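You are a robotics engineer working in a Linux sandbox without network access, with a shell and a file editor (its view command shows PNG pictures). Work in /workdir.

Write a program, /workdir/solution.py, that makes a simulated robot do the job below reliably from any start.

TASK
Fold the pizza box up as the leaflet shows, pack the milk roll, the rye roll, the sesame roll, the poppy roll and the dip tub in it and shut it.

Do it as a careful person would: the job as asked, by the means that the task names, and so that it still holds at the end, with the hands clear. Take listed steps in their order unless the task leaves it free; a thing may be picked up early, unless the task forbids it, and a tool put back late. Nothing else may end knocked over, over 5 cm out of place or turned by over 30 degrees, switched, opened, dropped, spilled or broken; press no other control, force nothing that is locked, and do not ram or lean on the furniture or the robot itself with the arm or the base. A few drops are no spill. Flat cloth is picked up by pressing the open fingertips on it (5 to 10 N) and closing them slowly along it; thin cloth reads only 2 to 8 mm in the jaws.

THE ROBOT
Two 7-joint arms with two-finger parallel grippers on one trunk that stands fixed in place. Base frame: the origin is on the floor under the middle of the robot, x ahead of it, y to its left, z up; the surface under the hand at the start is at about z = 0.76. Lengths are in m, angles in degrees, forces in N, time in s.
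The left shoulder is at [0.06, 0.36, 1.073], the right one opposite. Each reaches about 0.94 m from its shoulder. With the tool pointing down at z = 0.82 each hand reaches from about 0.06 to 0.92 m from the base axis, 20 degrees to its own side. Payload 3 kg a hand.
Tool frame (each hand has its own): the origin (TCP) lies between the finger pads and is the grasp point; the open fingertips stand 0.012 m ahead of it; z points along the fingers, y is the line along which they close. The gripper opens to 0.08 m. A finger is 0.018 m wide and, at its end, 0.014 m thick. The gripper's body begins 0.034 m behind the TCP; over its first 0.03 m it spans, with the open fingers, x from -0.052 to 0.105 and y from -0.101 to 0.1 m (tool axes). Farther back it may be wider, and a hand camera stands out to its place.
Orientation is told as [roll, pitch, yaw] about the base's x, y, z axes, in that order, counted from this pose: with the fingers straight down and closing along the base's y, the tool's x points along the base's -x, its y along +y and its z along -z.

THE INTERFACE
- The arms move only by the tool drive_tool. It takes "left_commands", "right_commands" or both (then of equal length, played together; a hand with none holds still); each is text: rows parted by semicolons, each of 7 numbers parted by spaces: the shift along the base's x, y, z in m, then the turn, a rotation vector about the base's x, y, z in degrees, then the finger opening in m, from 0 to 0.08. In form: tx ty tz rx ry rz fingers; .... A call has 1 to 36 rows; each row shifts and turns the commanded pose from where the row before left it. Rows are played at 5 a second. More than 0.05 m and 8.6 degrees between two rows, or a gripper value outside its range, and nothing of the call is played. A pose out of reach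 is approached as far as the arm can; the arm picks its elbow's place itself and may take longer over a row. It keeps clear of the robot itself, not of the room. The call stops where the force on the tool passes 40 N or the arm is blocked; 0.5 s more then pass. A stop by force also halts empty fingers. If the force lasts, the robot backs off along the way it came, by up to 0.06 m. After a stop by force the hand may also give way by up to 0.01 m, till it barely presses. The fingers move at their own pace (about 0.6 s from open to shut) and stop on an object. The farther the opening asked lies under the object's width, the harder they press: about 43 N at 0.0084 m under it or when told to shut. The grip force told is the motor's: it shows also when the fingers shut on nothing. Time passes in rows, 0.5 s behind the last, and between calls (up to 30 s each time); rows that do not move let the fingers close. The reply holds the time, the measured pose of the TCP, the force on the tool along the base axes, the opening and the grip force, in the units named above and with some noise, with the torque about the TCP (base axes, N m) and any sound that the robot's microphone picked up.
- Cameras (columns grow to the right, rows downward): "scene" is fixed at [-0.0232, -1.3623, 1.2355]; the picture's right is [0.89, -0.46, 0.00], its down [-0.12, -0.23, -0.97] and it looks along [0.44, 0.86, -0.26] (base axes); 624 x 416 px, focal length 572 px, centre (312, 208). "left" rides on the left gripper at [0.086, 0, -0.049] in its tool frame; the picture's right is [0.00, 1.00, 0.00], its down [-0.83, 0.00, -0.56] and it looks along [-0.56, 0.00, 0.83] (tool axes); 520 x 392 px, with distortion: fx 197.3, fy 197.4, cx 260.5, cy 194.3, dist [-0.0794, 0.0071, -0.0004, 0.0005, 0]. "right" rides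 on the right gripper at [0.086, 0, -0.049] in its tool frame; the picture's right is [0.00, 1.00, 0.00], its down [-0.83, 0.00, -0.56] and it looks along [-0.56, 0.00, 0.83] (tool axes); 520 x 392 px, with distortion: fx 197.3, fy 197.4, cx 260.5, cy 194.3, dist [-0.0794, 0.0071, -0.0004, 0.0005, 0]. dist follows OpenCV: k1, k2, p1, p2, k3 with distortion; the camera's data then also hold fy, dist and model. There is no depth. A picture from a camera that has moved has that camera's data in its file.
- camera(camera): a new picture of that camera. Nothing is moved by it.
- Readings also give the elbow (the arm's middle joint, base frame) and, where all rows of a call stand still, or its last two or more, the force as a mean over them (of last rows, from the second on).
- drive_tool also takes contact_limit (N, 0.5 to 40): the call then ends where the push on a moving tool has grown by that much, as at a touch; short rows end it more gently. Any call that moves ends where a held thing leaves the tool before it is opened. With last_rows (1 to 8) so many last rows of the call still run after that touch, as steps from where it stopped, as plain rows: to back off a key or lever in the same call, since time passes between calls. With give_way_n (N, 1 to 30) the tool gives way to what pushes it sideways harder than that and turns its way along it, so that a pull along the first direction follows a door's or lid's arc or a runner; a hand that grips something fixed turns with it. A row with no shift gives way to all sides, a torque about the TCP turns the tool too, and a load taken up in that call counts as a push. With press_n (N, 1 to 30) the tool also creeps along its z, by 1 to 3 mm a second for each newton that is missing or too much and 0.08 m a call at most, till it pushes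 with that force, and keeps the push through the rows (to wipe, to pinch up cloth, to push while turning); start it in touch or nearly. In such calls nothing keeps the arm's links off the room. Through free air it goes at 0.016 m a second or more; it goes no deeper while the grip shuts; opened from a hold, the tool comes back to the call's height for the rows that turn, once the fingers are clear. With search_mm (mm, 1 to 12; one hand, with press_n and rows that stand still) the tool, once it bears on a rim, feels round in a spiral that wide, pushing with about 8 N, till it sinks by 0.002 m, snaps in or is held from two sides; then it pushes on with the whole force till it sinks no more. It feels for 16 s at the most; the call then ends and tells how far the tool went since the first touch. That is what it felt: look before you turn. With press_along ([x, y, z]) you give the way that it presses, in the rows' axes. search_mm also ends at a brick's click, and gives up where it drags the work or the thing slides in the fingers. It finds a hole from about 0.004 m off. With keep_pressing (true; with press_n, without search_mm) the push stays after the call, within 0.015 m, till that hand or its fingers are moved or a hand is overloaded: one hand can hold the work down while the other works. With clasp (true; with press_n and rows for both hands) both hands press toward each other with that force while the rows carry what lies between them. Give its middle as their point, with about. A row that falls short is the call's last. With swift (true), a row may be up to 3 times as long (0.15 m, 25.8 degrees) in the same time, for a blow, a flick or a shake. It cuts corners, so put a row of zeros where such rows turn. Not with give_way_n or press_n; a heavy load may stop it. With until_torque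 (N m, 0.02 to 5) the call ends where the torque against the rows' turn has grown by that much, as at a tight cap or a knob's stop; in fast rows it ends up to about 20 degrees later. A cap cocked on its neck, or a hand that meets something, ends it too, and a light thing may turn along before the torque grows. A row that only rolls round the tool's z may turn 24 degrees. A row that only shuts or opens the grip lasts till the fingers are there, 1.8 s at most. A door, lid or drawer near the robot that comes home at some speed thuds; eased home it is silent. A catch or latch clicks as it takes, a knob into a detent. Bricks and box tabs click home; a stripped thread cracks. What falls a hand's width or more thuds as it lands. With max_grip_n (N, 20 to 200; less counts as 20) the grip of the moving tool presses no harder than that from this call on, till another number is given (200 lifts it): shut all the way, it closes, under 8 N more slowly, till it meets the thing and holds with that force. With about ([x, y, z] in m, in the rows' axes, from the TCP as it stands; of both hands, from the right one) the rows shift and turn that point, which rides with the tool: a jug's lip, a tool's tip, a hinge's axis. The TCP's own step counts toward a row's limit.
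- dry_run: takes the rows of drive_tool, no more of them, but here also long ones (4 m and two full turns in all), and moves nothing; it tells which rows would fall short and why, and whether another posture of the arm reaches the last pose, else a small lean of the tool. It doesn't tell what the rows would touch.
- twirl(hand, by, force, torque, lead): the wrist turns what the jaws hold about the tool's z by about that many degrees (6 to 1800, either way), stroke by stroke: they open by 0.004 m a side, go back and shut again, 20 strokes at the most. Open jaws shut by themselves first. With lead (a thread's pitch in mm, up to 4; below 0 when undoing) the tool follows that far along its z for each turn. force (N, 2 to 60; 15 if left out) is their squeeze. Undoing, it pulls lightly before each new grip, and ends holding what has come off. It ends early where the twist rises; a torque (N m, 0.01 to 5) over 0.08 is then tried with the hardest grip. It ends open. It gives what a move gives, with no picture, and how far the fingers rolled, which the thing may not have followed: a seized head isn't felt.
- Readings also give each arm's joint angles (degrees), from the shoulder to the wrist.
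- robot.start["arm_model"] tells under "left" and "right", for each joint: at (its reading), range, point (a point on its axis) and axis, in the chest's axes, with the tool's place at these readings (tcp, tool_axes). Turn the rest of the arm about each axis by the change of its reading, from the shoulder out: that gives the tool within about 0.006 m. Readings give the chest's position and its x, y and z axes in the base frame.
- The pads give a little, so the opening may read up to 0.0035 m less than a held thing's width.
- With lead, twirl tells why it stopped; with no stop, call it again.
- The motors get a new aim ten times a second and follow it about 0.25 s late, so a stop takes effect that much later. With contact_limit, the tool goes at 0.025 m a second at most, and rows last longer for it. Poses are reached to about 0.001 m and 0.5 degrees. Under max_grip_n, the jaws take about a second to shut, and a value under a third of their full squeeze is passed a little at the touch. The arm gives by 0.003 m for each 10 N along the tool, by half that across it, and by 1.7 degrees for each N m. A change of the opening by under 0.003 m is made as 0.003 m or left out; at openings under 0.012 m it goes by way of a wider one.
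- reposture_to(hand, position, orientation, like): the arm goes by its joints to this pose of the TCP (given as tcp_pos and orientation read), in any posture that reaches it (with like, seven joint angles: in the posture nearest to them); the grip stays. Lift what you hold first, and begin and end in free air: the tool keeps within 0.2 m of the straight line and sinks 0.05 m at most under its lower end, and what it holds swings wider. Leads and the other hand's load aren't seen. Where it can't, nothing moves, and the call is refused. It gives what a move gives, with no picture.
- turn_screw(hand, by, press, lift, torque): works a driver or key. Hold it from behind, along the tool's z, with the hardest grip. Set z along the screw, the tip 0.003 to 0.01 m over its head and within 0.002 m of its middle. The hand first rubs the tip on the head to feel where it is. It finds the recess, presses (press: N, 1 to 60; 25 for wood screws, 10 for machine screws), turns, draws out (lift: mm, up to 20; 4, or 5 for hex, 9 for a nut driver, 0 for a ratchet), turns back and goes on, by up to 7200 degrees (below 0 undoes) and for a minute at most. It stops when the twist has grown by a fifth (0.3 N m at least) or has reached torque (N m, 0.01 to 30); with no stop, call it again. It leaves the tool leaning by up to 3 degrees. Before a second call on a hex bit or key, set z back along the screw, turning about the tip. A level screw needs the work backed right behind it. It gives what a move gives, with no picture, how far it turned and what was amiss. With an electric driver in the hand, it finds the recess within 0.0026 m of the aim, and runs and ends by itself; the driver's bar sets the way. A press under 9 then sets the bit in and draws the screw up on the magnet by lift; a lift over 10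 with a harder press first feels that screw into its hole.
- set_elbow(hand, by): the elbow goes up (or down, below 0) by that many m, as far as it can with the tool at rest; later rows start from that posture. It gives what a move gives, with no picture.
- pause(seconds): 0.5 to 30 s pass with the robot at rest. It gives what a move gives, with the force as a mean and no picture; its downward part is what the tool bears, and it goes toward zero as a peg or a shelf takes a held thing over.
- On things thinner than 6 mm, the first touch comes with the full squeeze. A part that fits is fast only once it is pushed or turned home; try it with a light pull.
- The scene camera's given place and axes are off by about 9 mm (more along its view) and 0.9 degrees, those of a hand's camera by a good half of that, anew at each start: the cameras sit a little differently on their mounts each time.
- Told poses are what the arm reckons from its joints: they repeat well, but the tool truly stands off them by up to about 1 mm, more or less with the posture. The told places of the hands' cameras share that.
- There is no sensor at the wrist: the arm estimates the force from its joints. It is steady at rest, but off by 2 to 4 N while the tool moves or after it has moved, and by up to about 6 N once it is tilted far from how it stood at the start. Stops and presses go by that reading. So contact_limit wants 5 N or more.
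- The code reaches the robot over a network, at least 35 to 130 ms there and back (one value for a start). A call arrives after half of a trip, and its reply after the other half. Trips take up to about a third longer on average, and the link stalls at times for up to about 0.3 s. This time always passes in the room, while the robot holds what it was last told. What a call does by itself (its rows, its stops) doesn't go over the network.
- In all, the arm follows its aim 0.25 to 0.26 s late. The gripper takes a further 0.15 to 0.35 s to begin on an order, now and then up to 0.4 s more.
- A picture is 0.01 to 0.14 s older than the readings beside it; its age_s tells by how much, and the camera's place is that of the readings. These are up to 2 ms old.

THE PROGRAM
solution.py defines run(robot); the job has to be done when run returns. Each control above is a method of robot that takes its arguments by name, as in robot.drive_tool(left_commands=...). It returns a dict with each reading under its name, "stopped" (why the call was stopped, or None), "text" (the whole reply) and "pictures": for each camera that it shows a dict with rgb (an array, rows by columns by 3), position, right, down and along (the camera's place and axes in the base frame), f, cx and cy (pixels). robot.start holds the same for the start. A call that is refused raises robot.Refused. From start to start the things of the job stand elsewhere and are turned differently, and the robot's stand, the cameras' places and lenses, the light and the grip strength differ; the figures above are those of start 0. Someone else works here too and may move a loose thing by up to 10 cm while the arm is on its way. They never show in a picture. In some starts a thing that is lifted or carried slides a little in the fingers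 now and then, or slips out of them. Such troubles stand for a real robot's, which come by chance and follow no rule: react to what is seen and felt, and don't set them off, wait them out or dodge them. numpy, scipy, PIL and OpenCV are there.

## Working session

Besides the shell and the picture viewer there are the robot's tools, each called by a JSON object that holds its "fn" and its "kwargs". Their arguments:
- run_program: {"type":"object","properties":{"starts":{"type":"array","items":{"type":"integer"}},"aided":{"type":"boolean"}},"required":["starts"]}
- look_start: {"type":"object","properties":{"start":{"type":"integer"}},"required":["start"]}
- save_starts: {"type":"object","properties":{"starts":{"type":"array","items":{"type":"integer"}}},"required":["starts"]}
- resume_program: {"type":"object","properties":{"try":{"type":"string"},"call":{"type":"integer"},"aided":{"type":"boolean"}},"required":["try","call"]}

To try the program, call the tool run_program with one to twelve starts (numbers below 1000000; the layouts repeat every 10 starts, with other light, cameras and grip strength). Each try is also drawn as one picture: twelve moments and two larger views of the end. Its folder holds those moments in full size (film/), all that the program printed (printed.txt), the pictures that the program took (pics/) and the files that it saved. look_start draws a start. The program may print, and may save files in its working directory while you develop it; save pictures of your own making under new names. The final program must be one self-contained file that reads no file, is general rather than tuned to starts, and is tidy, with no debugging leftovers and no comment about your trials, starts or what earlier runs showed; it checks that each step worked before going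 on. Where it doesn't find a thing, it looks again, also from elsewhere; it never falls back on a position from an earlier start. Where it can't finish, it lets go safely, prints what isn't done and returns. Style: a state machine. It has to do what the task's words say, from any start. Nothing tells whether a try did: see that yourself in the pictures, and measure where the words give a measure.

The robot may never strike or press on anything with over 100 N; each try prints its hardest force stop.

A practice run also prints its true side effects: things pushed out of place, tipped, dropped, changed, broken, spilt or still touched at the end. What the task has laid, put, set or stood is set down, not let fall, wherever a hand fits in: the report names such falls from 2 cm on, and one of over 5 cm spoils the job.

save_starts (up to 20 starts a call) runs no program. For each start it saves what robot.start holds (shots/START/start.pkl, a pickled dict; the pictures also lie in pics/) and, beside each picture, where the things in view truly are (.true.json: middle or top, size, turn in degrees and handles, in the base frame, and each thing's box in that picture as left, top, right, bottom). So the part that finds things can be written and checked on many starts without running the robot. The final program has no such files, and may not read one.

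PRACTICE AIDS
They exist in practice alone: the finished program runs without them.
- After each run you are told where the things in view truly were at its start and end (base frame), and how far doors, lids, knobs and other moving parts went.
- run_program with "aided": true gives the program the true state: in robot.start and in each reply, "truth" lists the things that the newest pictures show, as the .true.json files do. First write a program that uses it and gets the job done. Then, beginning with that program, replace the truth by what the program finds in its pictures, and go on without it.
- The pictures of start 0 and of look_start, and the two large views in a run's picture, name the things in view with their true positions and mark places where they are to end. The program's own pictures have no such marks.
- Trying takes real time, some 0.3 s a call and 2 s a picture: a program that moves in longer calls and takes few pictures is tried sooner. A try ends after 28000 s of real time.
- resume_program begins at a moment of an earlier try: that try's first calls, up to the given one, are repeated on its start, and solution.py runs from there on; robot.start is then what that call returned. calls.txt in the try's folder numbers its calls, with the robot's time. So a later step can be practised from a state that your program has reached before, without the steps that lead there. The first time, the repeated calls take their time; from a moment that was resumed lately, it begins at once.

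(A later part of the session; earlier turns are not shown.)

{"fn": "run_program", "kwargs": {"starts": [7908,6009,3053,3015,3090,7342,7564], "aided": true}}

```text
start 7908: the program crashed; ended at 1022 s after 571 calls; force stops 0; side effects: none; picture: runs/152_start7908/film.png
truly, at the start (base frame, m): pizza box middle [0.614, -0.148, 0.761], turned -175.0 degrees; milk roll middle [0.479, 0.215, 0.782], turned -83.0 degrees; pizza box inside top [0.614, -0.15, 0.763], turned -175.0 degrees; rye roll middle [0.49, 0.132, 0.781], turned -58.0 degrees; sesame roll middle [0.564, 0.226, 0.781], turned -33.0 degrees; poppy roll middle [0.575, 0.143, 0.781], turned -8.0 degrees; dip tub middle [0.668, 0.147, 0.773], turned -91.0 degrees; pizza box right front ear middle [0.486, -0.036, 0.761], turned to -0.0 degrees (shut 90.0, open 0.0); pizza box right side middle [0.496, -0.158, 0.761], turned to 0.0 degrees (shut 90.0, open 0.0); pizza box front wall middle [0.603, -0.025, 0.761], turned to -0.0 degrees (shut 90.0, open 0.0); pizza box wall top middle [0.601, 0.004, 0.761], turned to -0.0 degrees (shut 90.0, open 0.0); pizza box inner wall middle [0.599, 0.034, 0.761], turned to -0.0 degrees (shut 90.0, open 0.0); bread board middle [0.527, 0.179, 0.764], turned -83.0 degrees; pizza box right back ear middle [0.506, -0.28, 0.761], turned to 0.0 degrees (shut 90.0, open 0.0); pizza box back wall middle [0.624, -0.271, 0.761], turned to -0.0 degrees (shut 90.0, open 0.0); pizza box left front ear middle [0.721, -0.017, 0.761], turned to -0.0 degrees (shut 90.0, open 0.0)
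truly, at the end (base frame, m): pizza box middle [0.511, -0.107, 0.761], turned 180.0 degrees; milk roll middle [0.456, -0.138, 0.777], turned -89.0 degrees; pizza box inside top [0.511, -0.109, 0.763], turned 180.0 degrees; rye roll middle [0.539, -0.164, 0.776], turned -92.0 degrees; sesame roll middle [0.567, -0.079, 0.776], turned -3.0 degrees; poppy roll middle [0.482, -0.056, 0.776], turned -91.0 degrees; dip tub middle [0.516, -0.112, 0.786], turned 140.0 degrees; pizza box right side middle [0.419, -0.107, 0.788], turned to 89.6 degrees (shut 90.0, open 0.0); pizza box left side middle [0.602, -0.107, 0.788], turned to 90.3 degrees (shut 90.0, open 0.0); pizza box inner wall middle [0.511, -0.017, 0.789], turned to 90.8 degrees (shut 90.0, open 0.0); pizza box front wall middle [0.511, -0.01, 0.788], turned to 89.5 degrees (shut 90.0, open 0.0); pizza box wall top middle [0.511, -0.013, 0.815], turned to 88.4 degrees (shut 90.0, open 0.0); pizza box right back ear middle [0.449, -0.202, 0.788], turned to 86.5 degrees (shut 90.0, open 0.0); pizza box left back ear middle [0.573, -0.202, 0.788], turned to 86.2 degrees (shut 90.0, open 0.0); pizza box back wall middle [0.511, -0.228, 0.772], turned to 23.7 degrees (shut 90.0, open 0.0); pizza box lid flap middle [0.511, -0.429, 0.873], turned to 49.4 degrees (shut 90.0, open 0.0)
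truly, parts that move: pizza box right front ear turns from 90 (shut) to 0 (open) degrees: -0 at the start, -52.9 to 161.5 on the way, 89.6 at the end; pizza box right side turns from 90 (shut) to 0 (open) degrees: 0 at the start, 0 to 155.4 on the way, 89.6 at the end; pizza box front wall turns from 90 (shut) to 0 (open) degrees: -0 at the start, -0.3 to 90.5 on the way, 89.5 at the end; pizza box wall top turns from 90 (shut) to 0 (open) degrees: -0 at the start, -0 to 97.5 on the way, 88.4 at the end; pizza box inner wall turns from 90 (shut) to 0 (open) degrees: -0 at the start, -0 to 114.5 on the way, 90.8 at the end; pizza box right back ear turns from 90 (shut) to 0 (open) degrees: 0 at the start, -60 to 162.8 on the way, 86.5 at the end; pizza box back wall turns from 90 (shut) to 0 (open) degrees: -0 at the start, -0.2 to 25.1 on the way, 23.7 at the end; pizza box left front ear turns from 90 (shut) to 0 (open) degrees: -0 at the start, -64.6 to 162.7 on the way, 89.6 at the end
   ! stayed behind 290 milk roll
   ! result 439 True [-0. -2. 16.] tilt 0
   ! fell wall 454 False [ 49. 111.  26.] tilt 87
   moved dip tub [ 49. 113.] -0.003 hand z 0.125
   ! tub 477 at [0.561 0.007 0.784] tilt 84 heading 90 err [ 1.  1. -2.] tilt 87
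   ! tub grasp yaw -90 lean 15 tilt 69 clear 17.2 skew 0.01
   ! tub 503 at [0.535 0.194 0.779] tilt 1 heading -159 err [ 1.  1. -2.] tilt 0
   ! result 527 True [-1. -5. 16.] tilt 0
Traceback (most recent call last):
  File "solution.py", line 1940, in run
    if 'exp' in globals(): job.state = 'exp'; return exp(job)
                                                     ~~~^^^^^
  File "solution.py", line 1959, in exp
    job.take(FELT); w = arms.aim[LEFT].width; arms.go(LEFT, arms.above(LEFT, 0.09), step=0.015)
    ~~~~~~~~^^^^^^
  File "solution.py", line 1618, in take
    raise Failed(f'the fingers do not feel the {self.good}')
<run_path>.Failed: the fingers do not feel the dip tub

start 6009: the program ran to its end; ended at 906 s after 503 calls; force stops 1, the hardest at 40 N; side effects: dip tub was dropped, not set down; picture: runs/152_start6009/film.png
truly, at the start (base frame, m): pizza box middle [0.676, -0.15, 0.761], turned -165.0 degrees; milk roll middle [0.584, 0.204, 0.782], turned -92.0 degrees; pizza box inside top [0.676, -0.152, 0.763], turned -165.0 degrees; rye roll middle [0.581, 0.12, 0.781], turned -67.0 degrees; sesame roll middle [0.67, 0.201, 0.781], turned -42.0 degrees; poppy roll middle [0.667, 0.117, 0.781], turned -17.0 degrees; dip tub middle [0.766, 0.131, 0.773], turned -91.0 degrees; pizza box right side middle [0.562, -0.182, 0.761], turned to 0.0 degrees (shut 90.0, open 0.0); pizza box right front ear middle [0.529, -0.064, 0.761], turned to -0.0 degrees (shut 90.0, open 0.0); pizza box right back ear middle [0.594, -0.3, 0.761], turned to 0.0 degrees (shut 90.0, open 0.0); pizza box front wall middle [0.643, -0.032, 0.761], turned to -0.0 degrees (shut 90.0, open 0.0); pizza box back wall middle [0.708, -0.269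, 0.761], turned to -0.0 degrees (shut 90.0, open 0.0); pizza box wall top middle [0.635, -0.003, 0.761], turned to -0.0 degrees (shut 90.0, open 0.0); pizza box inner wall middle [0.627, 0.026, 0.761], turned to -0.0 degrees (shut 90.0, open 0.0); bread board middle [0.626, 0.161, 0.764], turned -92.0 degrees; pizza box right lid wing middle [0.637, -0.415, 0.761], turned to 0.0 degrees (shut 90.0, open 0.0)
truly, at the end (base frame, m): pizza box middle [0.61, -0.105, 0.761], turned -180.0 degrees; milk roll middle [0.556, -0.137, 0.777], turned -3.0 degrees; pizza box inside top [0.61, -0.107, 0.763], turned -180.0 degrees; rye roll middle [0.639, -0.162, 0.776], turned -89.0 degrees; sesame roll middle [0.665, -0.079, 0.776], turned -4.0 degrees; poppy roll middle [0.582, -0.053, 0.776], turned -88.0 degrees; dip tub middle [0.608, -0.113, 0.776], turned -100.0 degrees; pizza box lid flap middle [0.612, -0.425, 0.876], turned to 49.4 degrees (shut 90.0, open 0.0); pizza box wall top middle [0.61, -0.012, 0.815], turned to 88.0 degrees (shut 90.0, open 0.0); pizza box inner wall middle [0.61, -0.016, 0.789], turned to 91.2 degrees (shut 90.0, open 0.0); pizza box front wall middle [0.61, -0.009, 0.788], turned to 89.5 degrees (shut 90.0, open 0.0); pizza box lid middle [0.612, -0.335, 0.819], turned to -1.4 degrees (shut 90.0, open 0.0); pizza box right lid wing middle [0.525, -0.33, 0.84], turned to 92.0 degrees (shut 90.0, open 0.0); pizza box left lid wing middle [0.698, -0.329, 0.84], turned to 91.9 degrees (shut 90.0, open 0.0); pizza box left side middle [0.702, -0.105, 0.788], turned to 90.3 degrees (shut 90.0, open 0.0); pizza box right side middle [0.519, -0.106, 0.788], turned to 89.8 degrees (shut 90.0, open 0.0)
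truly, parts that move: pizza box right side turns from 90 (shut) to 0 (open) degrees: 0 at the start, 0 to 155.4 on the way, 89.8 at the end; pizza box right front ear turns from 90 (shut) to 0 (open) degrees: -0 at the start, -52.5 to 161.3 on the way, 89.6 at the end; pizza box right back ear turns from 90 (shut) to 0 (open) degrees: 0 at the start, -60.2 to 161.9 on the way, 84.8 at the end; pizza box front wall turns from 90 (shut) to 0 (open) degrees: -0 at the start, -0.1 to 90.5 on the way, 89.5 at the end; pizza box back wall turns from 90 (shut) to 0 (open) degrees: -0 at the start, -0.1 to 24.9 on the way, 24.4 at the end; pizza box wall top turns from 90 (shut) to 0 (open) degrees: -0 at the start, -0 to 97.3 on the way, 88 at the end; pizza box inner wall turns from 90 (shut) to 0 (open) degrees: -0 at the start, -0.1 to 108.8 on the way, 91.2 at the end; pizza box right lid wing turns from 90 (shut) to 0 (open) degrees: 0 at the start, 0 to 172 on the way, 92 at the end
   ! 196 inner_wall stopped in row 7 (right hand): the force on the tool passed its limit at 40 N (the reading
inner_wall: stopped in row 7 (right hand): the force on the tool passed its limit at 40 N (the readings are from after the stop)
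   moved dip tub [ 27. -92.] 0.0 hand z 0.05
   moved dip tub [ 27. -92.] 0.0 hand z 0.09
   moved dip tub [ 27. -92.] 0.0 hand z 0.12
   ! result 475 True [-1. -2. 16.] tilt 0
   ! fell wall 491 False [-3. -8. 16.] tilt 0
   ! tub 501 at [ 0.611 -0.112  0.775] tilt 3 heading -180 err [ 3.  1. -1.] tilt 0
   ! result 503 True [-3. -8. 16.] tilt 0

start 3053: the program ran to its end; ended at 1492 s after 950 calls; force stops 0; side effects: none; picture: runs/152_start3053/film.png
truly, at the start (base frame, m): pizza box middle [0.608, -0.288, 0.761], turned -171.0 degrees; milk roll middle [0.47, 0.145, 0.782], turned -77.0 degrees; pizza box inside top [0.608, -0.29, 0.763], turned -171.0 degrees; rye roll middle [0.488, 0.063, 0.781], turned -52.0 degrees; sesame roll middle [0.554, 0.164, 0.781], turned -27.0 degrees; poppy roll middle [0.572, 0.082, 0.781], turned -2.0 degrees; dip tub middle [0.671, 0.062, 0.773], turned -99.0 degrees; pizza box right side middle [0.491, -0.307, 0.761], turned to 0.0 degrees (shut 90.0, open 0.0); pizza box right front ear middle [0.472, -0.186, 0.761], turned to -0.0 degrees (shut 90.0, open 0.0); bread board middle [0.521, 0.114, 0.764], turned -77.0 degrees; pizza box front wall middle [0.588, -0.166, 0.761], turned to -0.0 degrees (shut 90.0, open 0.0); pizza box wall top middle [0.583, -0.137, 0.761], turned to -0.0 degrees (shut 90.0, open 0.0); pizza box inner wall middle [0.579, -0.108, 0.761], turned to -0.0 degrees (shut 90.0, open 0.0); pizza box right back ear middle [0.511, -0.428, 0.761], turned to 0.0 degrees (shut 90.0, open 0.0); pizza box back wall middle [0.628, -0.41, 0.761], turned to -0.0 degrees (shut 90.0, open 0.0)
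truly, at the end (base frame, m): pizza box middle [0.507, -0.151, 0.761], turned 177.0 degrees; milk roll middle [0.451, -0.174, 0.777], turned -8.0 degrees; pizza box inside top [0.507, -0.152, 0.763], turned 177.0 degrees; rye roll middle [0.534, -0.206, 0.776], turned -97.0 degrees; sesame roll middle [0.471, -0.09, 0.776], turned -104.0 degrees; poppy roll middle [0.568, -0.121, 0.776], turned 0.0 degrees; dip tub middle [0.513, -0.117, 0.776], turned -138.0 degrees; pizza box wall top middle [0.513, -0.057, 0.815], turned to 87.3 degrees (shut 90.0, open 0.0); pizza box inner wall middle [0.512, -0.061, 0.789], turned to 91.9 degrees (shut 90.0, open 0.0); pizza box front wall middle [0.513, -0.054, 0.788], turned to 89.5 degrees (shut 90.0, open 0.0); pizza box lid flap middle [0.488, -0.472, 0.872], turned to 49.0 degrees (shut 90.0, open 0.0); pizza box left lid wing middle [0.58, -0.381, 0.838], turned to 92.0 degrees (shut 90.0, open 0.0); pizza box lid middle [0.493, -0.38, 0.817], turned to -2.0 degrees (shut 90.0, open 0.0); pizza box right lid wing middle [0.407, -0.371, 0.838], turned to 91.9 degrees (shut 90.0, open 0.0); pizza box left side middle [0.598, -0.156, 0.788], turned to 89.9 degrees (shut 90.0, open 0.0); pizza box right side middle [0.416, -0.145, 0.788], turned to 89.8 degrees (shut 90.0, open 0.0)
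truly, parts that move: pizza box right side turns from 90 (shut) to 0 (open) degrees: 0 at the start, 0 to 155.4 on the way, 89.8 at the end; pizza box right front ear turns from 90 (shut) to 0 (open) degrees: -0 at the start, -52.7 to 162.2 on the way, 89.6 at the end; pizza box front wall turns from 90 (shut) to 0 (open) degrees: -0 at the start, -0.4 to 90.5 on the way, 89.5 at the end; pizza box wall top turns from 90 (shut) to 0 (open) degrees: -0 at the start, -0 to 97.4 on the way, 87.3 at the end; pizza box inner wall turns from 90 (shut) to 0 (open) degrees: -0 at the start, -0 to 113.2 on the way, 91.9 at the end; pizza box right back ear turns from 90 (shut) to 0 (open) degrees: 0 at the start, -60.3 to 162.2 on the way, 85.7 at the end; pizza box back wall turns from 90 (shut) to 0 (open) degrees: -0 at the start, -2.1 to 25.3 on the way, 24.2 at the end; pizza box left front ear turns from 90 (shut) to 0 (open) degrees: -0 at the start, -63.4 to 161.6 on the way, 89.6 at the end
   moved sesame roll [-58. -48.] 0.008 hand z 0.05
   moved sesame roll [-58. -48.] 0.008 hand z 0.09
   moved sesame roll [-77.  35.] 0.008 hand z 0.12
   moved sesame roll [-75.  34.] 0.008 hand z 0.05
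   moved sesame roll [-70. 204.] 0.008 hand z 0.125
   moved poppy roll [  70. -205.] 0.003 hand z 0.12
   moved poppy roll [  71. -205.] 0.003 hand z 0.05
   moved poppy roll [ 83. -26.] 0.003 hand z 0.125
   ! result 457 True [ 0. -2. 16.] tilt 0
   ! fell wall 472 False [  0. 111.  25.] tilt 85
   moved dip tub [  0. 113.] -0.007 hand z 0.125
   ! tub 495 at [ 0.512 -0.003  0.784] tilt 82 heading 91 err [-0.  0. -1.] tilt 85
   ! tub grasp yaw -90 lean 15 tilt 67 clear 17.2 skew -0.01
   ! tub 521 at [0.533 0.122 0.78 ] tilt 1 heading -76 err [-0.  1. -1.] tilt 0
   ! result 543 True [ 2. -2. 16.] tilt 0
   ~ 554 heard: thud
   ! fell tumble 558 False [ 19. 181.  21.] tilt 0
   moved dip tub [ 16. 183.] 0.008 hand z 0.125
   ! tub 581 at [0.531 0.067 0.779] tilt 2 heading -65 err [ 1.  0. -2.] tilt 0
   ! result 603 True [ 1. -3. 16.] tilt 0
   ! fell wall 618 False [ 62. 109.  26.] tilt 89
   moved dip tub [ 61. 112.] -0.008 hand z 0.125
   ! tub 641 at [ 0.573 -0.005  0.785] tilt 87 heading 90 err [-1.  0. -1.] tilt 89
   ! tub grasp yaw -90 lean 15 tilt 72 clear 15.3 skew 0.00
   ! tub 667 at [0.531 0.123 0.78 ] tilt 1 heading -35 err [ 1.  1. -1.] tilt 0
   ! result 689 True [-1. -4. 16.] tilt 0
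   ~ 700 heard: thud
   ! fell tumble 704 False [ 21. 124.  13.] tilt 0
   moved dip tub [ 22. 128.] 0.0 hand z 0.125
   ! tub 727 at [0.533 0.01  0.774] tilt 3 heading 82 err [-0.  0.  1.] tilt 0
   ! tub 794 at [ 0.512 -0.119  0.783] tilt 30 heading -23 err [ 0.  1. -2.] tilt 32
   ! tub grasp yaw -15 lean 0 tilt -29 clear 1.2 skew -0.07
   ! tub 820 at [0.517 0.101 0.779] tilt 2 heading -92 err [ 1.  0. -2.] tilt 0
   ! result 842 True [-1. -4. 16.] tilt 0
   ! fell inside 857 False [ 59. 113.  13.] tilt 180
   moved dip tub [ 60. 117.] 0.0 hand z 0.125
   ! tub 880 at [ 0.574 -0.002  0.765] tilt 161 heading 156 err [ 3. -1. -8.] tilt 180
   ! tub grasp yaw -15 lean 0 tilt 162 clear 4.8 skew 0.05
   ! 904 find_tub stopped in row 3 (left hand): the held thing left the tool; the commanded pose is now the 
   ! tub 928 at [0.553 0.143 0.78 ] tilt 2 heading 101 err [ 1.  1. -1.] tilt 0
   ! result 950 True [ 1. -3. 16.] tilt 0

start 3015: the program ran to its end; ended at 1423 s after 893 calls; force stops 0; side effects: dip tub was dropped, not set down; picture: runs/152_start3015/film.png
truly, at the start (base frame, m): pizza box middle [0.717, -0.247, 0.761], turned -176.0 degrees; milk roll middle [0.582, 0.175, 0.782], turned -87.0 degrees; pizza box inside top [0.717, -0.249, 0.763], turned -176.0 degrees; rye roll middle [0.587, 0.091, 0.781], turned -62.0 degrees; sesame roll middle [0.668, 0.18, 0.781], turned -37.0 degrees; poppy roll middle [0.672, 0.096, 0.781], turned -12.0 degrees; dip tub middle [0.775, 0.09, 0.773], turned -90.0 degrees; bread board middle [0.627, 0.136, 0.764], turned -87.0 degrees; pizza box right side middle [0.599, -0.256, 0.761], turned to 0.0 degrees (shut 90.0, open 0.0); pizza box right front ear middle [0.59, -0.134,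 0.761], turned to -0.0 degrees (shut 90.0, open 0.0); pizza box right back ear middle [0.608, -0.378, 0.761], turned to 0.0 degrees (shut 90.0, open 0.0); pizza box front wall middle [0.707, -0.124, 0.761], turned to -0.0 degrees (shut 90.0, open 0.0); pizza box back wall middle [0.726, -0.37, 0.761], turned to -0.0 degrees (shut 90.0, open 0.0); pizza box wall top middle [0.705, -0.094, 0.761], turned to -0.0 degrees (shut 90.0, open 0.0); pizza box inner wall middle [0.703, -0.065, 0.761], turned to -0.0 degrees (shut 90.0, open 0.0); pizza box right lid wing middle [0.627, -0.499, 0.761], turned to 0.0 degrees (shut 90.0, open 0.0)
truly, at the end (base frame, m): pizza box middle [0.608, -0.108, 0.761], turned 179.0 degrees; milk roll middle [0.553, -0.138, 0.777], turned -3.0 degrees; pizza box inside top [0.608, -0.11, 0.763], turned 179.0 degrees; rye roll middle [0.635, -0.164, 0.776], turned -93.0 degrees; sesame roll middle [0.662, -0.08, 0.776], turned 0.0 degrees; poppy roll middle [0.577, -0.056, 0.776], turned -89.0 degrees; dip tub middle [0.637, -0.035, 0.788], turned 170.0 degrees; pizza box lid flap middle [0.605, -0.428, 0.876], turned to 49.4 degrees (shut 90.0, open 0.0); pizza box wall top middle [0.609, -0.014, 0.815], turned to 87.4 degrees (shut 90.0, open 0.0); pizza box inner wall middle [0.609, -0.018, 0.789], turned to 91.8 degrees (shut 90.0, open 0.0); pizza box front wall middle [0.609, -0.011, 0.788], turned to 89.5 degrees (shut 90.0, open 0.0); pizza box lid middle [0.606, -0.337, 0.819], turned to -1.5 degrees (shut 90.0, open 0.0); pizza box left lid wing middle [0.692, -0.333, 0.84], turned to 92.0 degrees (shut 90.0, open 0.0); pizza box right lid wing middle [0.52, -0.332, 0.84], turned to 92.0 degrees (shut 90.0, open 0.0); pizza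 box right side middle [0.516, -0.107, 0.788], turned to 89.6 degrees (shut 90.0, open 0.0); pizza box left side middle [0.7, -0.109, 0.788], turned to 90.2 degrees (shut 90.0, open 0.0)
truly, parts that move: pizza box right side turns from 90 (shut) to 0 (open) degrees: 0 at the start, 0 to 155.5 on the way, 89.6 at the end; pizza box right front ear turns from 90 (shut) to 0 (open) degrees: -0 at the start, -52.6 to 162.6 on the way, 89.6 at the end; pizza box right back ear turns from 90 (shut) to 0 (open) degrees: 0 at the start, -60.6 to 162.3 on the way, 85 at the end; pizza box front wall turns from 90 (shut) to 0 (open) degrees: -0 at the start, -0.3 to 90.5 on the way, 89.5 at the end; pizza box back wall turns from 90 (shut) to 0 (open) degrees: -0 at the start, -0.7 to 25.5 on the way, 24.4 at the end; pizza box wall top turns from 90 (shut) to 0 (open) degrees: -0 at the start, -0 to 97.4 on the way, 87.4 at the end; pizza box inner wall turns from 90 (shut) to 0 (open) degrees: -0 at the start, -0 to 107.4 on the way, 91.8 at the end; pizza box right lid wing turns from 90 (shut) to 0 (open) degrees: 0 at the start, 0 to 172 on the way, 92 at the end
   moved poppy roll [-42.  58.] 0.008 hand z 0.12
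   ! result 449 True [ 0. -2. 16.] tilt 0
   ! fell wall 464 False [  7. 141.  18.] tilt 169
   moved dip tub [  8. 143.] -0.002 hand z 0.125
   ! tub 487 at [0.617 0.037 0.776] tilt 165 heading 111 err [ 1.  1. -2.] tilt 169
   ! tub grasp yaw -70 lean 15 tilt 150 clear 14.2 skew -0.00
   ! 497 find_tub stopped in row 3 (left hand): the held thing left the tool; the commanded pose is now the 
   ! tub 521 at [0.638 0.141 0.789] tilt 75 heading -117 err [ 1.  2. -3.] tilt 76
   ! tub grasp yaw 65 lean 15 tilt 60 clear 27.2 skew 0.03
   ! tub 547 at [0.638 0.147 0.78 ] tilt 1 heading -123 err [ 2.  2. -1.] tilt 0
   ! result 569 True [-1. -2. 16.] tilt 0
   ~ 580 heard: thud
   ! fell tumble 584 False [ 16. 241.  32.] tilt 76
   moved dip tub [ 19. 242.] -0.004 hand z 0.125
   ! tub 607 at [0.627 0.136 0.79 ] tilt 75 heading 78 err [ 1.  1. -2.] tilt 76
   ! tub grasp yaw -100 lean 15 tilt 60 clear 95.9 skew 0.04
   ! tub 633 at [0.641 0.147 0.781] tilt 0 heading -37 err [ 1.  2. -0.] tilt 0
   ! result 657 True [-2. -4. 16.] tilt 0
   ! fell wall 672 False [  8. 111.  25.] tilt 84
   moved dip tub [ 11. 115.] -0.009 hand z 0.125
   ! tub 695 at [0.617 0.007 0.784] tilt 82 heading 90 err [ 0.  1. -1.] tilt 84
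   ! tub grasp yaw -90 lean 15 tilt 67 clear 18.0 skew -0.01
   ! tub 721 at [0.641 0.147 0.779] tilt 0 heading 137 err [ 2.  2. -2.] tilt 0
   ! result 745 True [-1. -4. 16.] tilt 0
   ~ 756 heard: thud
   ! fell tumble 760 False [-17. 122.  13.] tilt 180
   moved dip tub [-15. 126.] 0.0 hand z 0.125
   ! tub 783 at [0.594 0.017 0.769] tilt 168 heading 104 err [ 2. -0. -4.] tilt 180
   ! tub grasp yaw -75 lean 15 tilt 153 clear 5.9 skew 0.00
   ! 807 find_tub stopped in row 4 (left hand): the held thing left the tool; the commanded pose is now the 
   ! tub 831 at [0.642 0.15  0.779] tilt 1 heading -147 err [ 2.  2. -2.] tilt 0
   ! result 853 True [ 0. -3. 16.] tilt 0
   ! fell inside 868 False [28. 71. 28.] tilt 83
   moved dip tub [29. 73.] -0.011 hand z 0.125
   ! tub 891 at [ 0.639 -0.033  0.786] tilt 81 heading -90 err [ 2.  2. -2.] tilt 83
   ! tub grasp yaw 75 lean 0 tilt 81 clear -10.3 skew -0.26
   ! result 893 True [28. 71. 28.] tilt 83

start 3090: the program ran to its end; ended at 1481 s after 965 calls; force stops 0; side effects: none; picture: runs/152_start3090/film.png
truly, at the start (base frame, m): pizza box middle [0.604, -0.255, 0.761], turned -178.0 degrees; milk roll middle [0.475, 0.112, 0.782], turned -80.0 degrees; pizza box inside top [0.604, -0.256, 0.763], turned -178.0 degrees; rye roll middle [0.489, 0.03, 0.781], turned -55.0 degrees; sesame roll middle [0.56, 0.127, 0.781], turned -30.0 degrees; poppy roll middle [0.574, 0.044, 0.781], turned -5.0 degrees; dip tub middle [0.669, 0.04, 0.773], turned -88.0 degrees; bread board middle [0.525, 0.078, 0.764], turned -80.0 degrees; pizza box back wall middle [0.608, -0.378, 0.761], turned to -0.0 degrees (shut 90.0, open 0.0); pizza box right back ear middle [0.49, -0.381, 0.761], turned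 to 0.0 degrees (shut 90.0, open 0.0); pizza box right side middle [0.486, -0.258, 0.761], turned to 0.0 degrees (shut 90.0, open 0.0); pizza box left back ear middle [0.726, -0.373, 0.761], turned to 0.0 degrees (shut 90.0, open 0.0); pizza box left side middle [0.722, -0.251, 0.761], turned to 0.0 degrees (shut 90.0, open 0.0); pizza box lid middle [0.612, -0.496, 0.761], turned to 0.0 degrees (shut 90.0, open 0.0); pizza box leaflet middle [0.829, 0.158, 0.893], turned -79.0 degrees; pizza box right lid wing middle [0.504, -0.503, 0.761], turned to 0.0 degrees (shut 90.0, open 0.0)
truly, at the end (base frame, m): pizza box middle [0.51, -0.147, 0.761], turned -180.0 degrees; milk roll middle [0.457, -0.178, 0.777], turned 1.0 degrees; pizza box inside top [0.51, -0.149, 0.763], turned -180.0 degrees; rye roll middle [0.538, -0.204, 0.776], turned -90.0 degrees; sesame roll middle [0.564, -0.121, 0.776], turned -1.0 degrees; poppy roll middle [0.476, -0.094, 0.776], turned -94.0 degrees; dip tub middle [0.521, -0.089, 0.786], turned 78.0 degrees; pizza box wall top middle [0.51, -0.054, 0.815], turned to 88.1 degrees (shut 90.0, open 0.0); pizza box lid flap middle [0.51, -0.472, 0.866], turned to 49.4 degrees (shut 90.0, open 0.0); pizza box inner wall middle [0.51, -0.058, 0.789], turned to 91.1 degrees (shut 90.0, open 0.0); pizza box front wall middle [0.51, -0.05, 0.788], turned to 89.5 degrees (shut 90.0, open 0.0); pizza box lid middle [0.51, -0.379, 0.814], turned to -2.1 degrees (shut 90.0, open 0.0); pizza box right lid wing middle [0.424, -0.375, 0.834], turned to 91.6 degrees (shut 90.0, open 0.0); pizza box left lid wing middle [0.597, -0.375, 0.834], turned to 91.6 degrees (shut 90.0, open 0.0); pizza box left side middle [0.601, -0.147, 0.788], turned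 to 89.7 degrees (shut 90.0, open 0.0); pizza box right side middle [0.418, -0.147, 0.788], turned to 89.8 degrees (shut 90.0, open 0.0)
truly, parts that move: pizza box back wall turns from 90 (shut) to 0 (open) degrees: -0 at the start, -1.8 to 24.6 on the way, 22.5 at the end; pizza box right back ear turns from 90 (shut) to 0 (open) degrees: 0 at the start, -59.9 to 162.3 on the way, 85.8 at the end; pizza box right side turns from 90 (shut) to 0 (open) degrees: 0 at the start, 0 to 155.3 on the way, 89.8 at the end; pizza box left back ear turns from 90 (shut) to 0 (open) degrees: 0 at the start, -55.3 to 163.5 on the way, 85.4 at the end; pizza box left side turns from 90 (shut) to 0 (open) degrees: 0 at the start, -0.1 to 156.6 on the way, 89.7 at the end; pizza box lid turns from 90 (shut) to 0 (open) degrees: 0 at the start, -2.1 to 5.9 on the way, -2.1 at the end; pizza box right lid wing turns from 90 (shut) to 0 (open) degrees: 0 at the start, 0 to 172 on the way, 91.6 at the end; pizza box front wall turns from 90 (shut) to 0 (open) degrees: -0 at the start, -0.2 to 90.5 on the way, 89.5 at the end
.01
   ! 484 find_tub stopped in row 2 (left hand): the held thing left the tool; the commanded pose is now the 
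   ! tub 519 at [0.549 0.135 0.78 ] tilt 2 heading 174 err [ 2.  0. -1.] tilt 0
   ! result 543 True [-1. -3. 16.] tilt 0
   ! fell tumble 558 False [ 24. 205.  21.] tilt 0
   moved dip tub [ 25. 208.] 0.008 hand z 0.125
   ! tub 581 at [0.536 0.058 0.779] tilt 10 heading 142 err [ 2. -0. -2.] tilt 0
   ! result 605 True [-1. -3. 16.] tilt 0
   ! fell wall 620 False [  8. 165.  21.] tilt 180
   moved dip tub [  9. 168.] 0.008 hand z 0.125
   ! tub 643 at [0.519 0.019 0.781] tilt 172 heading -142 err [ 1.  1. -0.] tilt 180
   ! tub grasp yaw 40 lean 0 tilt 172 clear 15.2 skew 0.00
   ! tub 683 at [0.52  0.076 0.782] tilt 171 heading 127 err [1. 1. 1.] tilt 180
   ! tub grasp yaw -55 lean 15 tilt 156 clear 55.8 skew -0.01
   ! tub 723 at [0.519 0.091 0.789] tilt 74 heading -116 err [ 1.  1. -3.] tilt 76
   ! tub grasp yaw 65 lean 15 tilt 59 clear 18.5 skew 0.01
   ! tub 749 at [0.523 0.088 0.78 ] tilt 2 heading 150 err [ 2.  0. -1.] tilt 0
   ! result 773 True [-1. -3. 16.] tilt 0
   ~ 784 heard: thud
   ! fell tumble 788 False [-47. 186.  21.] tilt 180
   moved dip tub [-46. 189.] 0.008 hand z 0.125
   ! tub 811 at [0.465 0.04  0.763] tilt 140 heading -173 err [  2.   1. -18.] tilt 180
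solution.py:1865: RuntimeWarning: invalid value encountered in arccos
  pose, tilt = Job.tub_grasp(self, lid, way); print('   ! tub grasp yaw %.0f lean %.0f tilt %.0f clear %.1f skew %.2f' % (pose.yaw, np.degrees(np.arccos(pose.lean[2, 2])), tilt, 1000 * self.clearance(pose), way @ pose.axes[:, 1])); return pose, tilt
   ! tub grasp yaw 5 lean nan tilt 140 clear 6.0 skew -0.03
   ! 820 turn_tub stopped in row 5 (left hand): the held thing left the tool; the commanded pose is now the 
   ! tub 849 at [0.467 0.037 0.764] tilt 143 heading -176 err [  3.   1. -17.] tilt 180
   ! tub grasp yaw 5 lean nan tilt 143 clear 6.0 skew 0.01
   ! tub 875 at [0.529 0.096 0.79 ] tilt 74 heading -111 err [ 0.  1. -2.] tilt 76
   ! tub grasp yaw 70 lean 15 tilt 59 clear 21.3 skew 0.01
   ! tub 901 at [0.523 0.088 0.78 ] tilt 1 heading 168 err [ 2.  1. -1.] tilt 0
   ! result 925 True [ 0. -2. 16.] tilt 0
   ! fell inside 940 False [11. 58. 26.] tilt 76
   moved dip tub [11. 60.] -0.007 hand z 0.125
   ! tub 963 at [ 0.522 -0.089  0.783] tilt 74 heading 165 err [ 1.  0. -3.] tilt 76
   ! tub grasp yaw -10 lean 0 tilt 74 clear -2.7 skew 0.08
   ! result 965 True [11. 58. 26.] tilt 76

start 7342: the program ran to its end; ended at 1417 s after 868 calls; force stops 0; side effects: none; picture: runs/152_start7342/film.png
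truly, at the start (base frame, m): pizza box middle [0.549, -0.22, 0.761], turned -157.0 degrees; milk roll middle [0.437, 0.172, 0.782], turned -90.0 degrees; pizza box inside top [0.55, -0.221, 0.763], turned -157.0 degrees; rye roll middle [0.437, 0.088, 0.781], turned -65.0 degrees; sesame roll middle [0.523, 0.172, 0.781], turned -40.0 degrees; poppy roll middle [0.523, 0.088, 0.781], turned -15.0 degrees; dip tub middle [0.62, 0.086, 0.773], turned -82.0 degrees; pizza box right side middle [0.441, -0.266, 0.761], turned to 0.0 degrees (shut 90.0, open 0.0); pizza box leaflet middle [0.78, 0.21, 0.893], turned -75.0 degrees; pizza box right back ear middle [0.489, -0.379, 0.761], turned to 0.0 degrees (shut 90.0, open 0.0); pizza box back wall middle [0.598, -0.333, 0.761], turned to -0.0 degrees (shut 90.0, open 0.0); pizza box right front ear middle [0.392, -0.154, 0.761], turned to -0.0 degrees (shut 90.0, open 0.0); pizza box front wall middle [0.501, -0.107, 0.761], turned to -0.0 degrees (shut 90.0, open 0.0); pizza box wall top middle [0.489, -0.079, 0.761], turned to -0.0 degrees (shut 90.0, open 0.0); pizza box left side middle [0.658, -0.173, 0.761], turned to 0.0 degrees (shut 90.0, open 0.0); pizza box inner wall middle [0.477, -0.052, 0.761], turned to -0.0 degrees (shut 90.0, open 0.0)
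truly, at the end (base frame, m): pizza box middle [0.5, -0.106, 0.761], turned 180.0 degrees; milk roll middle [0.44, -0.134, 0.777], turned -6.0 degrees; pizza box inside top [0.5, -0.108, 0.763], turned 180.0 degrees; rye roll middle [0.526, -0.163, 0.776], turned 179.0 degrees; sesame roll middle [0.562, -0.083, 0.776], turned -15.0 degrees; poppy roll middle [0.469, -0.053, 0.776], turned -91.0 degrees; dip tub middle [0.51, -0.062, 0.787], turned -74.0 degrees; pizza box wall top middle [0.5, -0.012, 0.815], turned to 88.7 degrees (shut 90.0, open 0.0); pizza box lid flap middle [0.499, -0.43, 0.868], turned to 49.5 degrees (shut 90.0, open 0.0); pizza box inner wall middle [0.5, -0.016, 0.789], turned to 90.5 degrees (shut 90.0, open 0.0); pizza box front wall middle [0.5, -0.009, 0.788], turned to 89.5 degrees (shut 90.0, open 0.0); pizza box lid middle [0.499, -0.337, 0.814], turned to -1.7 degrees (shut 90.0, open 0.0); pizza box right front ear middle [0.438, -0.012, 0.788], turned to 89.6 degrees (shut 90.0, open 0.0); pizza box left lid wing middle [0.586, -0.333, 0.835], turned to 91.5 degrees (shut 90.0, open 0.0); pizza box right side middle [0.408, -0.106, 0.788], turned to 89.8 degrees (shut 90.0, open 0.0); pizza box right lid wing middle [0.413, -0.333, 0.835], turned to 92.9 degrees (shut 90.0, open 0.0)
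truly, parts that move: pizza box right side turns from 90 (shut) to 0 (open) degrees: 0 at the start, 0 to 155.2 on the way, 89.8 at the end; pizza box right back ear turns from 90 (shut) to 0 (open) degrees: 0 at the start, -59.5 to 162.7 on the way, 86.6 at the end; pizza box back wall turns from 90 (shut) to 0 (open) degrees: -0 at the start, -0.1 to 24.7 on the way, 22.5 at the end; pizza box right front ear turns from 90 (shut) to 0 (open) degrees: -0 at the start, -52.2 to 161.8 on the way, 89.6 at the end; pizza box front wall turns from 90 (shut) to 0 (open) degrees: -0 at the start, -0.6 to 90.5 on the way, 89.5 at the end; pizza box wall top turns from 90 (shut) to 0 (open) degrees: -0 at the start, -0 to 97.5 on the way, 88.7 at the end; pizza box left side turns from 90 (shut) to 0 (open) degrees: 0 at the start, -0.1 to 156.5 on the way, 90 at the end; pizza box inner wall turns from 90 (shut) to 0 (open) degrees: -0 at the start, -0 to 115 on the way, 90.5 at the end
   moved rye roll [ 5. 60.] 0.008 hand z 0.12
   ! result 439 True [ 0. -3. 16.] tilt 0
   ! fell wall 454 False [ -8. 165.  21.] tilt 180
   moved dip tub [ -8. 168.] 0.008 hand z 0.125
   ! tub 477 at [0.491 0.06  0.782] tilt 178 heading -43 err [0. 0. 1.] tilt 180
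   ! tub grasp yaw -45 lean 15 tilt 167 clear 15.3 skew 0.00
   ! tub 517 at [0.488 0.163 0.78 ] tilt 1 heading -120 err [ 2.  2. -1.] tilt 0
   ! result 541 True [-3. -4. 16.] tilt 0
   ! fell tumble 556 False [133. 184.  13.] tilt 180
   moved dip tub [136. 187.] 0.0 hand z 0.125
   ! tub 579 at [0.635 0.079 0.768] tilt 167 heading 144 err [ 3.  1. -5.] tilt 180
solution.py:1865: RuntimeWarning: invalid value encountered in arccos
  pose, tilt = Job.tub_grasp(self, lid, way); print('   ! tub grasp yaw %.0f lean %.0f tilt %.0f clear %.1f skew %.2f' % (pose.yaw, np.degrees(np.arccos(pose.lean[2, 2])), tilt, 1000 * self.clearance(pose), way @ pose.axes[:, 1])); return pose, tilt
   ! tub grasp yaw -5 lean nan tilt 168 clear 6.0 skew 0.12
   ! 603 find_tub stopped in row 3 (left hand): the held thing left the tool; the commanded pose is now the 
   ! tub 627 at [0.478 0.167 0.78 ] tilt 1 heading 167 err [ 2.  1. -1.] tilt 0
   ! result 651 True [ 0. -3. 16.] tilt 0
   ! fell wall 666 False [ 31. 143.  18.] tilt 168
   moved dip tub [ 31. 145.] -0.002 hand z 0.125
   ! tub 689 at [0.533 0.037 0.776] tilt 162 heading 103 err [ 3. -0. -2.] tilt 168
   ! tub grasp yaw -75 lean 15 tilt 147 clear 18.4 skew 0.01
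   ! 692 find_tub stopped in row 4 (left hand): the held thing left the tool; the commanded pose is now the 
   ! tub 716 at [0.497 0.141 0.789] tilt 76 heading -109 err [ 2.  2. -2.] tilt 76
   ! tub grasp yaw 70 lean 15 tilt 61 clear 24.0 skew -0.01
   ! tub 742 at [0.486 0.147 0.78 ] tilt 2 heading -141 err [ 2.  1. -1.] tilt 0
   ! result 766 True [-2. -2. 16.] tilt 0
   ~ 777 heard: thud
   ! fell tumble 781 False [ 16. 142.  18.] tilt 15
   moved dip tub [ 18. 144.] -0.004 hand z 0.125
   ! tub 804 at [0.518 0.037 0.777] tilt 12 heading -96 err [ 3. -0. -1.] tilt 15
   ! result 828 True [-8.  1. 16.] tilt 0
   ! fell inside 843 False [11. 43. 27.] tilt 76
   moved dip tub [19. 42.] -0.012 hand z 0.125
   ! tub 866 at [ 0.51  -0.061  0.787] tilt 74 heading 8 err [0. 1. 0.] tilt 76
   ! tub grasp yaw -175 lean nan tilt 74 clear -4.0 skew -0.05
   ! result 868 True [11. 43. 27.] tilt 76

start 7564: the program ran to its end; ended at 1174 s after 715 calls; force stops 0; side effects: none; picture: runs/152_start7564/film.png
truly, at the start (base frame, m): pizza box middle [0.563, -0.32, 0.761], turned -164.0 degrees; milk roll middle [0.487, 0.072, 0.782], turned -90.0 degrees; pizza box inside top [0.564, -0.322, 0.763], turned -164.0 degrees; rye roll middle [0.487, -0.012, 0.781], turned -65.0 degrees; sesame roll middle [0.573, 0.072, 0.781], turned -40.0 degrees; poppy roll middle [0.573, -0.012, 0.781], turned -15.0 degrees; dip tub middle [0.666, -0.011, 0.773], turned -77.0 degrees; pizza box leaflet middle [0.83, 0.11, 0.893], turned -75.0 degrees; pizza box right side middle [0.449, -0.352, 0.761], turned to 0.0 degrees (shut 90.0, open 0.0); pizza box front wall middle [0.53, -0.201, 0.761], turned to -0.0 degrees (shut 90.0, open 0.0); pizza box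 right front ear middle [0.417, -0.234, 0.761], turned to -0.0 degrees (shut 90.0, open 0.0); pizza box wall top middle [0.522, -0.172, 0.761], turned to -0.0 degrees (shut 90.0, open 0.0); pizza box back wall middle [0.596, -0.439, 0.761], turned to -0.0 degrees (shut 90.0, open 0.0); pizza box right back ear middle [0.483, -0.47, 0.761], turned to 0.0 degrees (shut 90.0, open 0.0); pizza box inner wall middle [0.514, -0.144, 0.761], turned to 0.0 degrees (shut 90.0, open 0.0); pizza box left side middle [0.677, -0.288, 0.761], turned to 0.0 degrees (shut 90.0, open 0.0)
truly, at the end (base frame, m): pizza box middle [0.511, -0.192, 0.761], turned -180.0 degrees; milk roll middle [0.457, -0.222, 0.777], turned 0.0 degrees; pizza box inside top [0.511, -0.194, 0.763], turned -180.0 degrees; rye roll middle [0.54, -0.248, 0.776], turned -91.0 degrees; sesame roll middle [0.566, -0.164, 0.776], turned -2.0 degrees; poppy roll middle [0.482, -0.142, 0.776], turned -90.0 degrees; dip tub middle [0.507, -0.192, 0.786], turned -18.0 degrees; pizza box lid flap middle [0.511, -0.512, 0.875], turned to 49.2 degrees (shut 90.0, open 0.0); pizza box wall top middle [0.511, -0.099, 0.815], turned to 87.7 degrees (shut 90.0, open 0.0); pizza box inner wall middle [0.511, -0.102, 0.789], turned to 91.5 degrees (shut 90.0, open 0.0); pizza box front wall middle [0.511, -0.095, 0.788], turned to 89.5 degrees (shut 90.0, open 0.0); pizza box lid middle [0.511, -0.421, 0.819], turned to -1.6 degrees (shut 90.0, open 0.0); pizza box right lid wing middle [0.425, -0.417, 0.84], turned to 92.0 degrees (shut 90.0, open 0.0); pizza box left lid wing middle [0.597, -0.417, 0.84], turned to 91.5 degrees (shut 90.0, open 0.0); pizza box left side middle [0.602, -0.192, 0.788], turned to 90.2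 degrees (shut 90.0, open 0.0); pizza box right side middle [0.419, -0.192, 0.788], turned to 89.7 degrees (shut 90.0, open 0.0)
truly, parts that move: pizza box right side turns from 90 (shut) to 0 (open) degrees: 0 at the start, 0 to 155.3 on the way, 89.7 at the end; pizza box front wall turns from 90 (shut) to 0 (open) degrees: -0 at the start, -0.4 to 90.5 on the way, 89.5 at the end; pizza box right front ear turns from 90 (shut) to 0 (open) degrees: -0 at the start, -52.3 to 162.3 on the way, 89.6 at the end; pizza box wall top turns from 90 (shut) to 0 (open) degrees: -0 at the start, -0 to 97.3 on the way, 87.7 at the end; pizza box back wall turns from 90 (shut) to 0 (open) degrees: -0 at the start, -0.1 to 25.4 on the way, 24.4 at the end; pizza box right back ear turns from 90 (shut) to 0 (open) degrees: 0 at the start, -59.8 to 162.3 on the way, 84.9 at the end; pizza box inner wall turns from 90 (shut) to 0 (open) degrees: 0 at the start, 0 to 110.9 on the way, 91.5 at the end; pizza box left side turns from 90 (shut) to 0 (open) degrees: 0 at the start, -0.1 to 156.5 on the way, 90.2 at the end
   ! result 437 True [-0. -3. 16.] tilt 0
   ! fell wall 452 False [ 53. 117.  24.] tilt 76
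   moved dip tub [ 53. 121.] -0.016 hand z 0.125
   ! tub 475 at [ 0.564 -0.07   0.783] tilt 74 heading 103 err [-0.  0. -1.] tilt 76
   ! tub grasp yaw -75 lean 15 tilt 59 clear 10.5 skew 0.04
   ! tub 501 at [0.524 0.034 0.781] tilt 1 heading 174 err [ 0.  1. -0.] tilt 0
   ! result 525 True [-1. -4. 16.] tilt 0
   ! fell tumble 540 False [ 46. 191.  21.] tilt 0
   moved dip tub [ 46. 196.] 0.008 hand z 0.125
   ! tub 563 at [0.555 0.005 0.781] tilt 2 heading -142 err [-1.  1. -0.] tilt 0
   ! result 587 True [-1. -5. 16.] tilt 0
   ! fell wall 602 False [ 11. 109.  26.] tilt 90
   moved dip tub [ 12. 115.] -0.005 hand z 0.125
   ! tub 625 at [ 0.521 -0.078  0.785] tilt 88 heading 91 err [-1.  0. -1.] tilt 90
   ! tub grasp yaw -90 lean 15 tilt 73 clear 15.4 skew -0.02
   ! tub 651 at [0.523 0.034 0.781] tilt 1 heading -162 err [-0.  0. -0.] tilt 0
   ! result 675 True [-3. -6. 16.] tilt 0
   ! fell tumble 690 False [-4. -4. 26.] tilt 76
   ! tub 713 at [ 0.507 -0.192  0.784] tilt 74 heading 71 err [-0.  0. -2.] tilt 76
   ! tub grasp yaw -105 lean 0 tilt 74 clear -1.5 skew 0.07
   ! result 715 True [-4. -4. 26.] tilt 76
```

```bash
cd /workdir && ls && wc -l fin/*.py && md5sum solution.py tmp/solution_v8.py && cat mk.py | head -80
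```

```text
cat.py
dev
fin
mk.py
mk.sh
pics
runs
shots
show.sh
solution.py
start0
tmp
  134 fin/a_geom.py
  114 fin/b_box.py
  407 fin/c_see.py
  166 fin/d_arms.py
  484 fin/e_job.py
  203 fin/f_lid.py
  140 fin/g_pack.py
   74 fin/g_tub.py
   82 fin/h_shut.py
 1804 total
2ca431fe75fd5e32d7e60d878f58e03b  solution.py
3f492188dd1a1cae6d7758992092584c  tmp/solution_v8.py
"""mk.py [final] [RESUME=run@call] [STOP=state] [CHEAT=1] [SAVE=1] [VERBOSE=0] [RETRY=1]"""
import sys, glob, base64, subprocess
src = ''.join(open(f).read() for f in sorted(glob.glob('/workdir/fin/*.py')))
if 'final' not in sys.argv:
    o = dict(RESUME='', STOP='', CHEAT='0', SAVE='1', VERBOSE='1', RETRY='0', TRACE='0', EXP=''); o.update(a.split('=') for a in sys.argv[1:]); call = 0; blob = ''
    if o['RESUME']:
        run, call = o['RESUME'].split('@'); call = int(call)
        f = glob.glob('/workdir/runs/%s*/**/state%03d.pkl' % (run, call), recursive=True)[0]; blob = base64.b64encode(open(f, 'rb').read()).decode(); print('resume', f)
    src += '\n\nRESUME = %r\nCALL0 = %d\nSTOP = %r\n' % (blob, call, o['STOP']) + ''.join('%s = %s\n' % (k, o[k]) for k in ('CHEAT', 'SAVE', 'VERBOSE', 'RETRY', 'TRACE')) + open('/workdir/dev/harness.py').read()
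if 'final' not in sys.argv and o['EXP']: src += open('/workdir/tmp/%s.py' % o['EXP']).read()
open('/workdir/solution.py', 'w').write(src)
subprocess.run([sys.executable, '-c', 'import solution'], cwd='/workdir')
```

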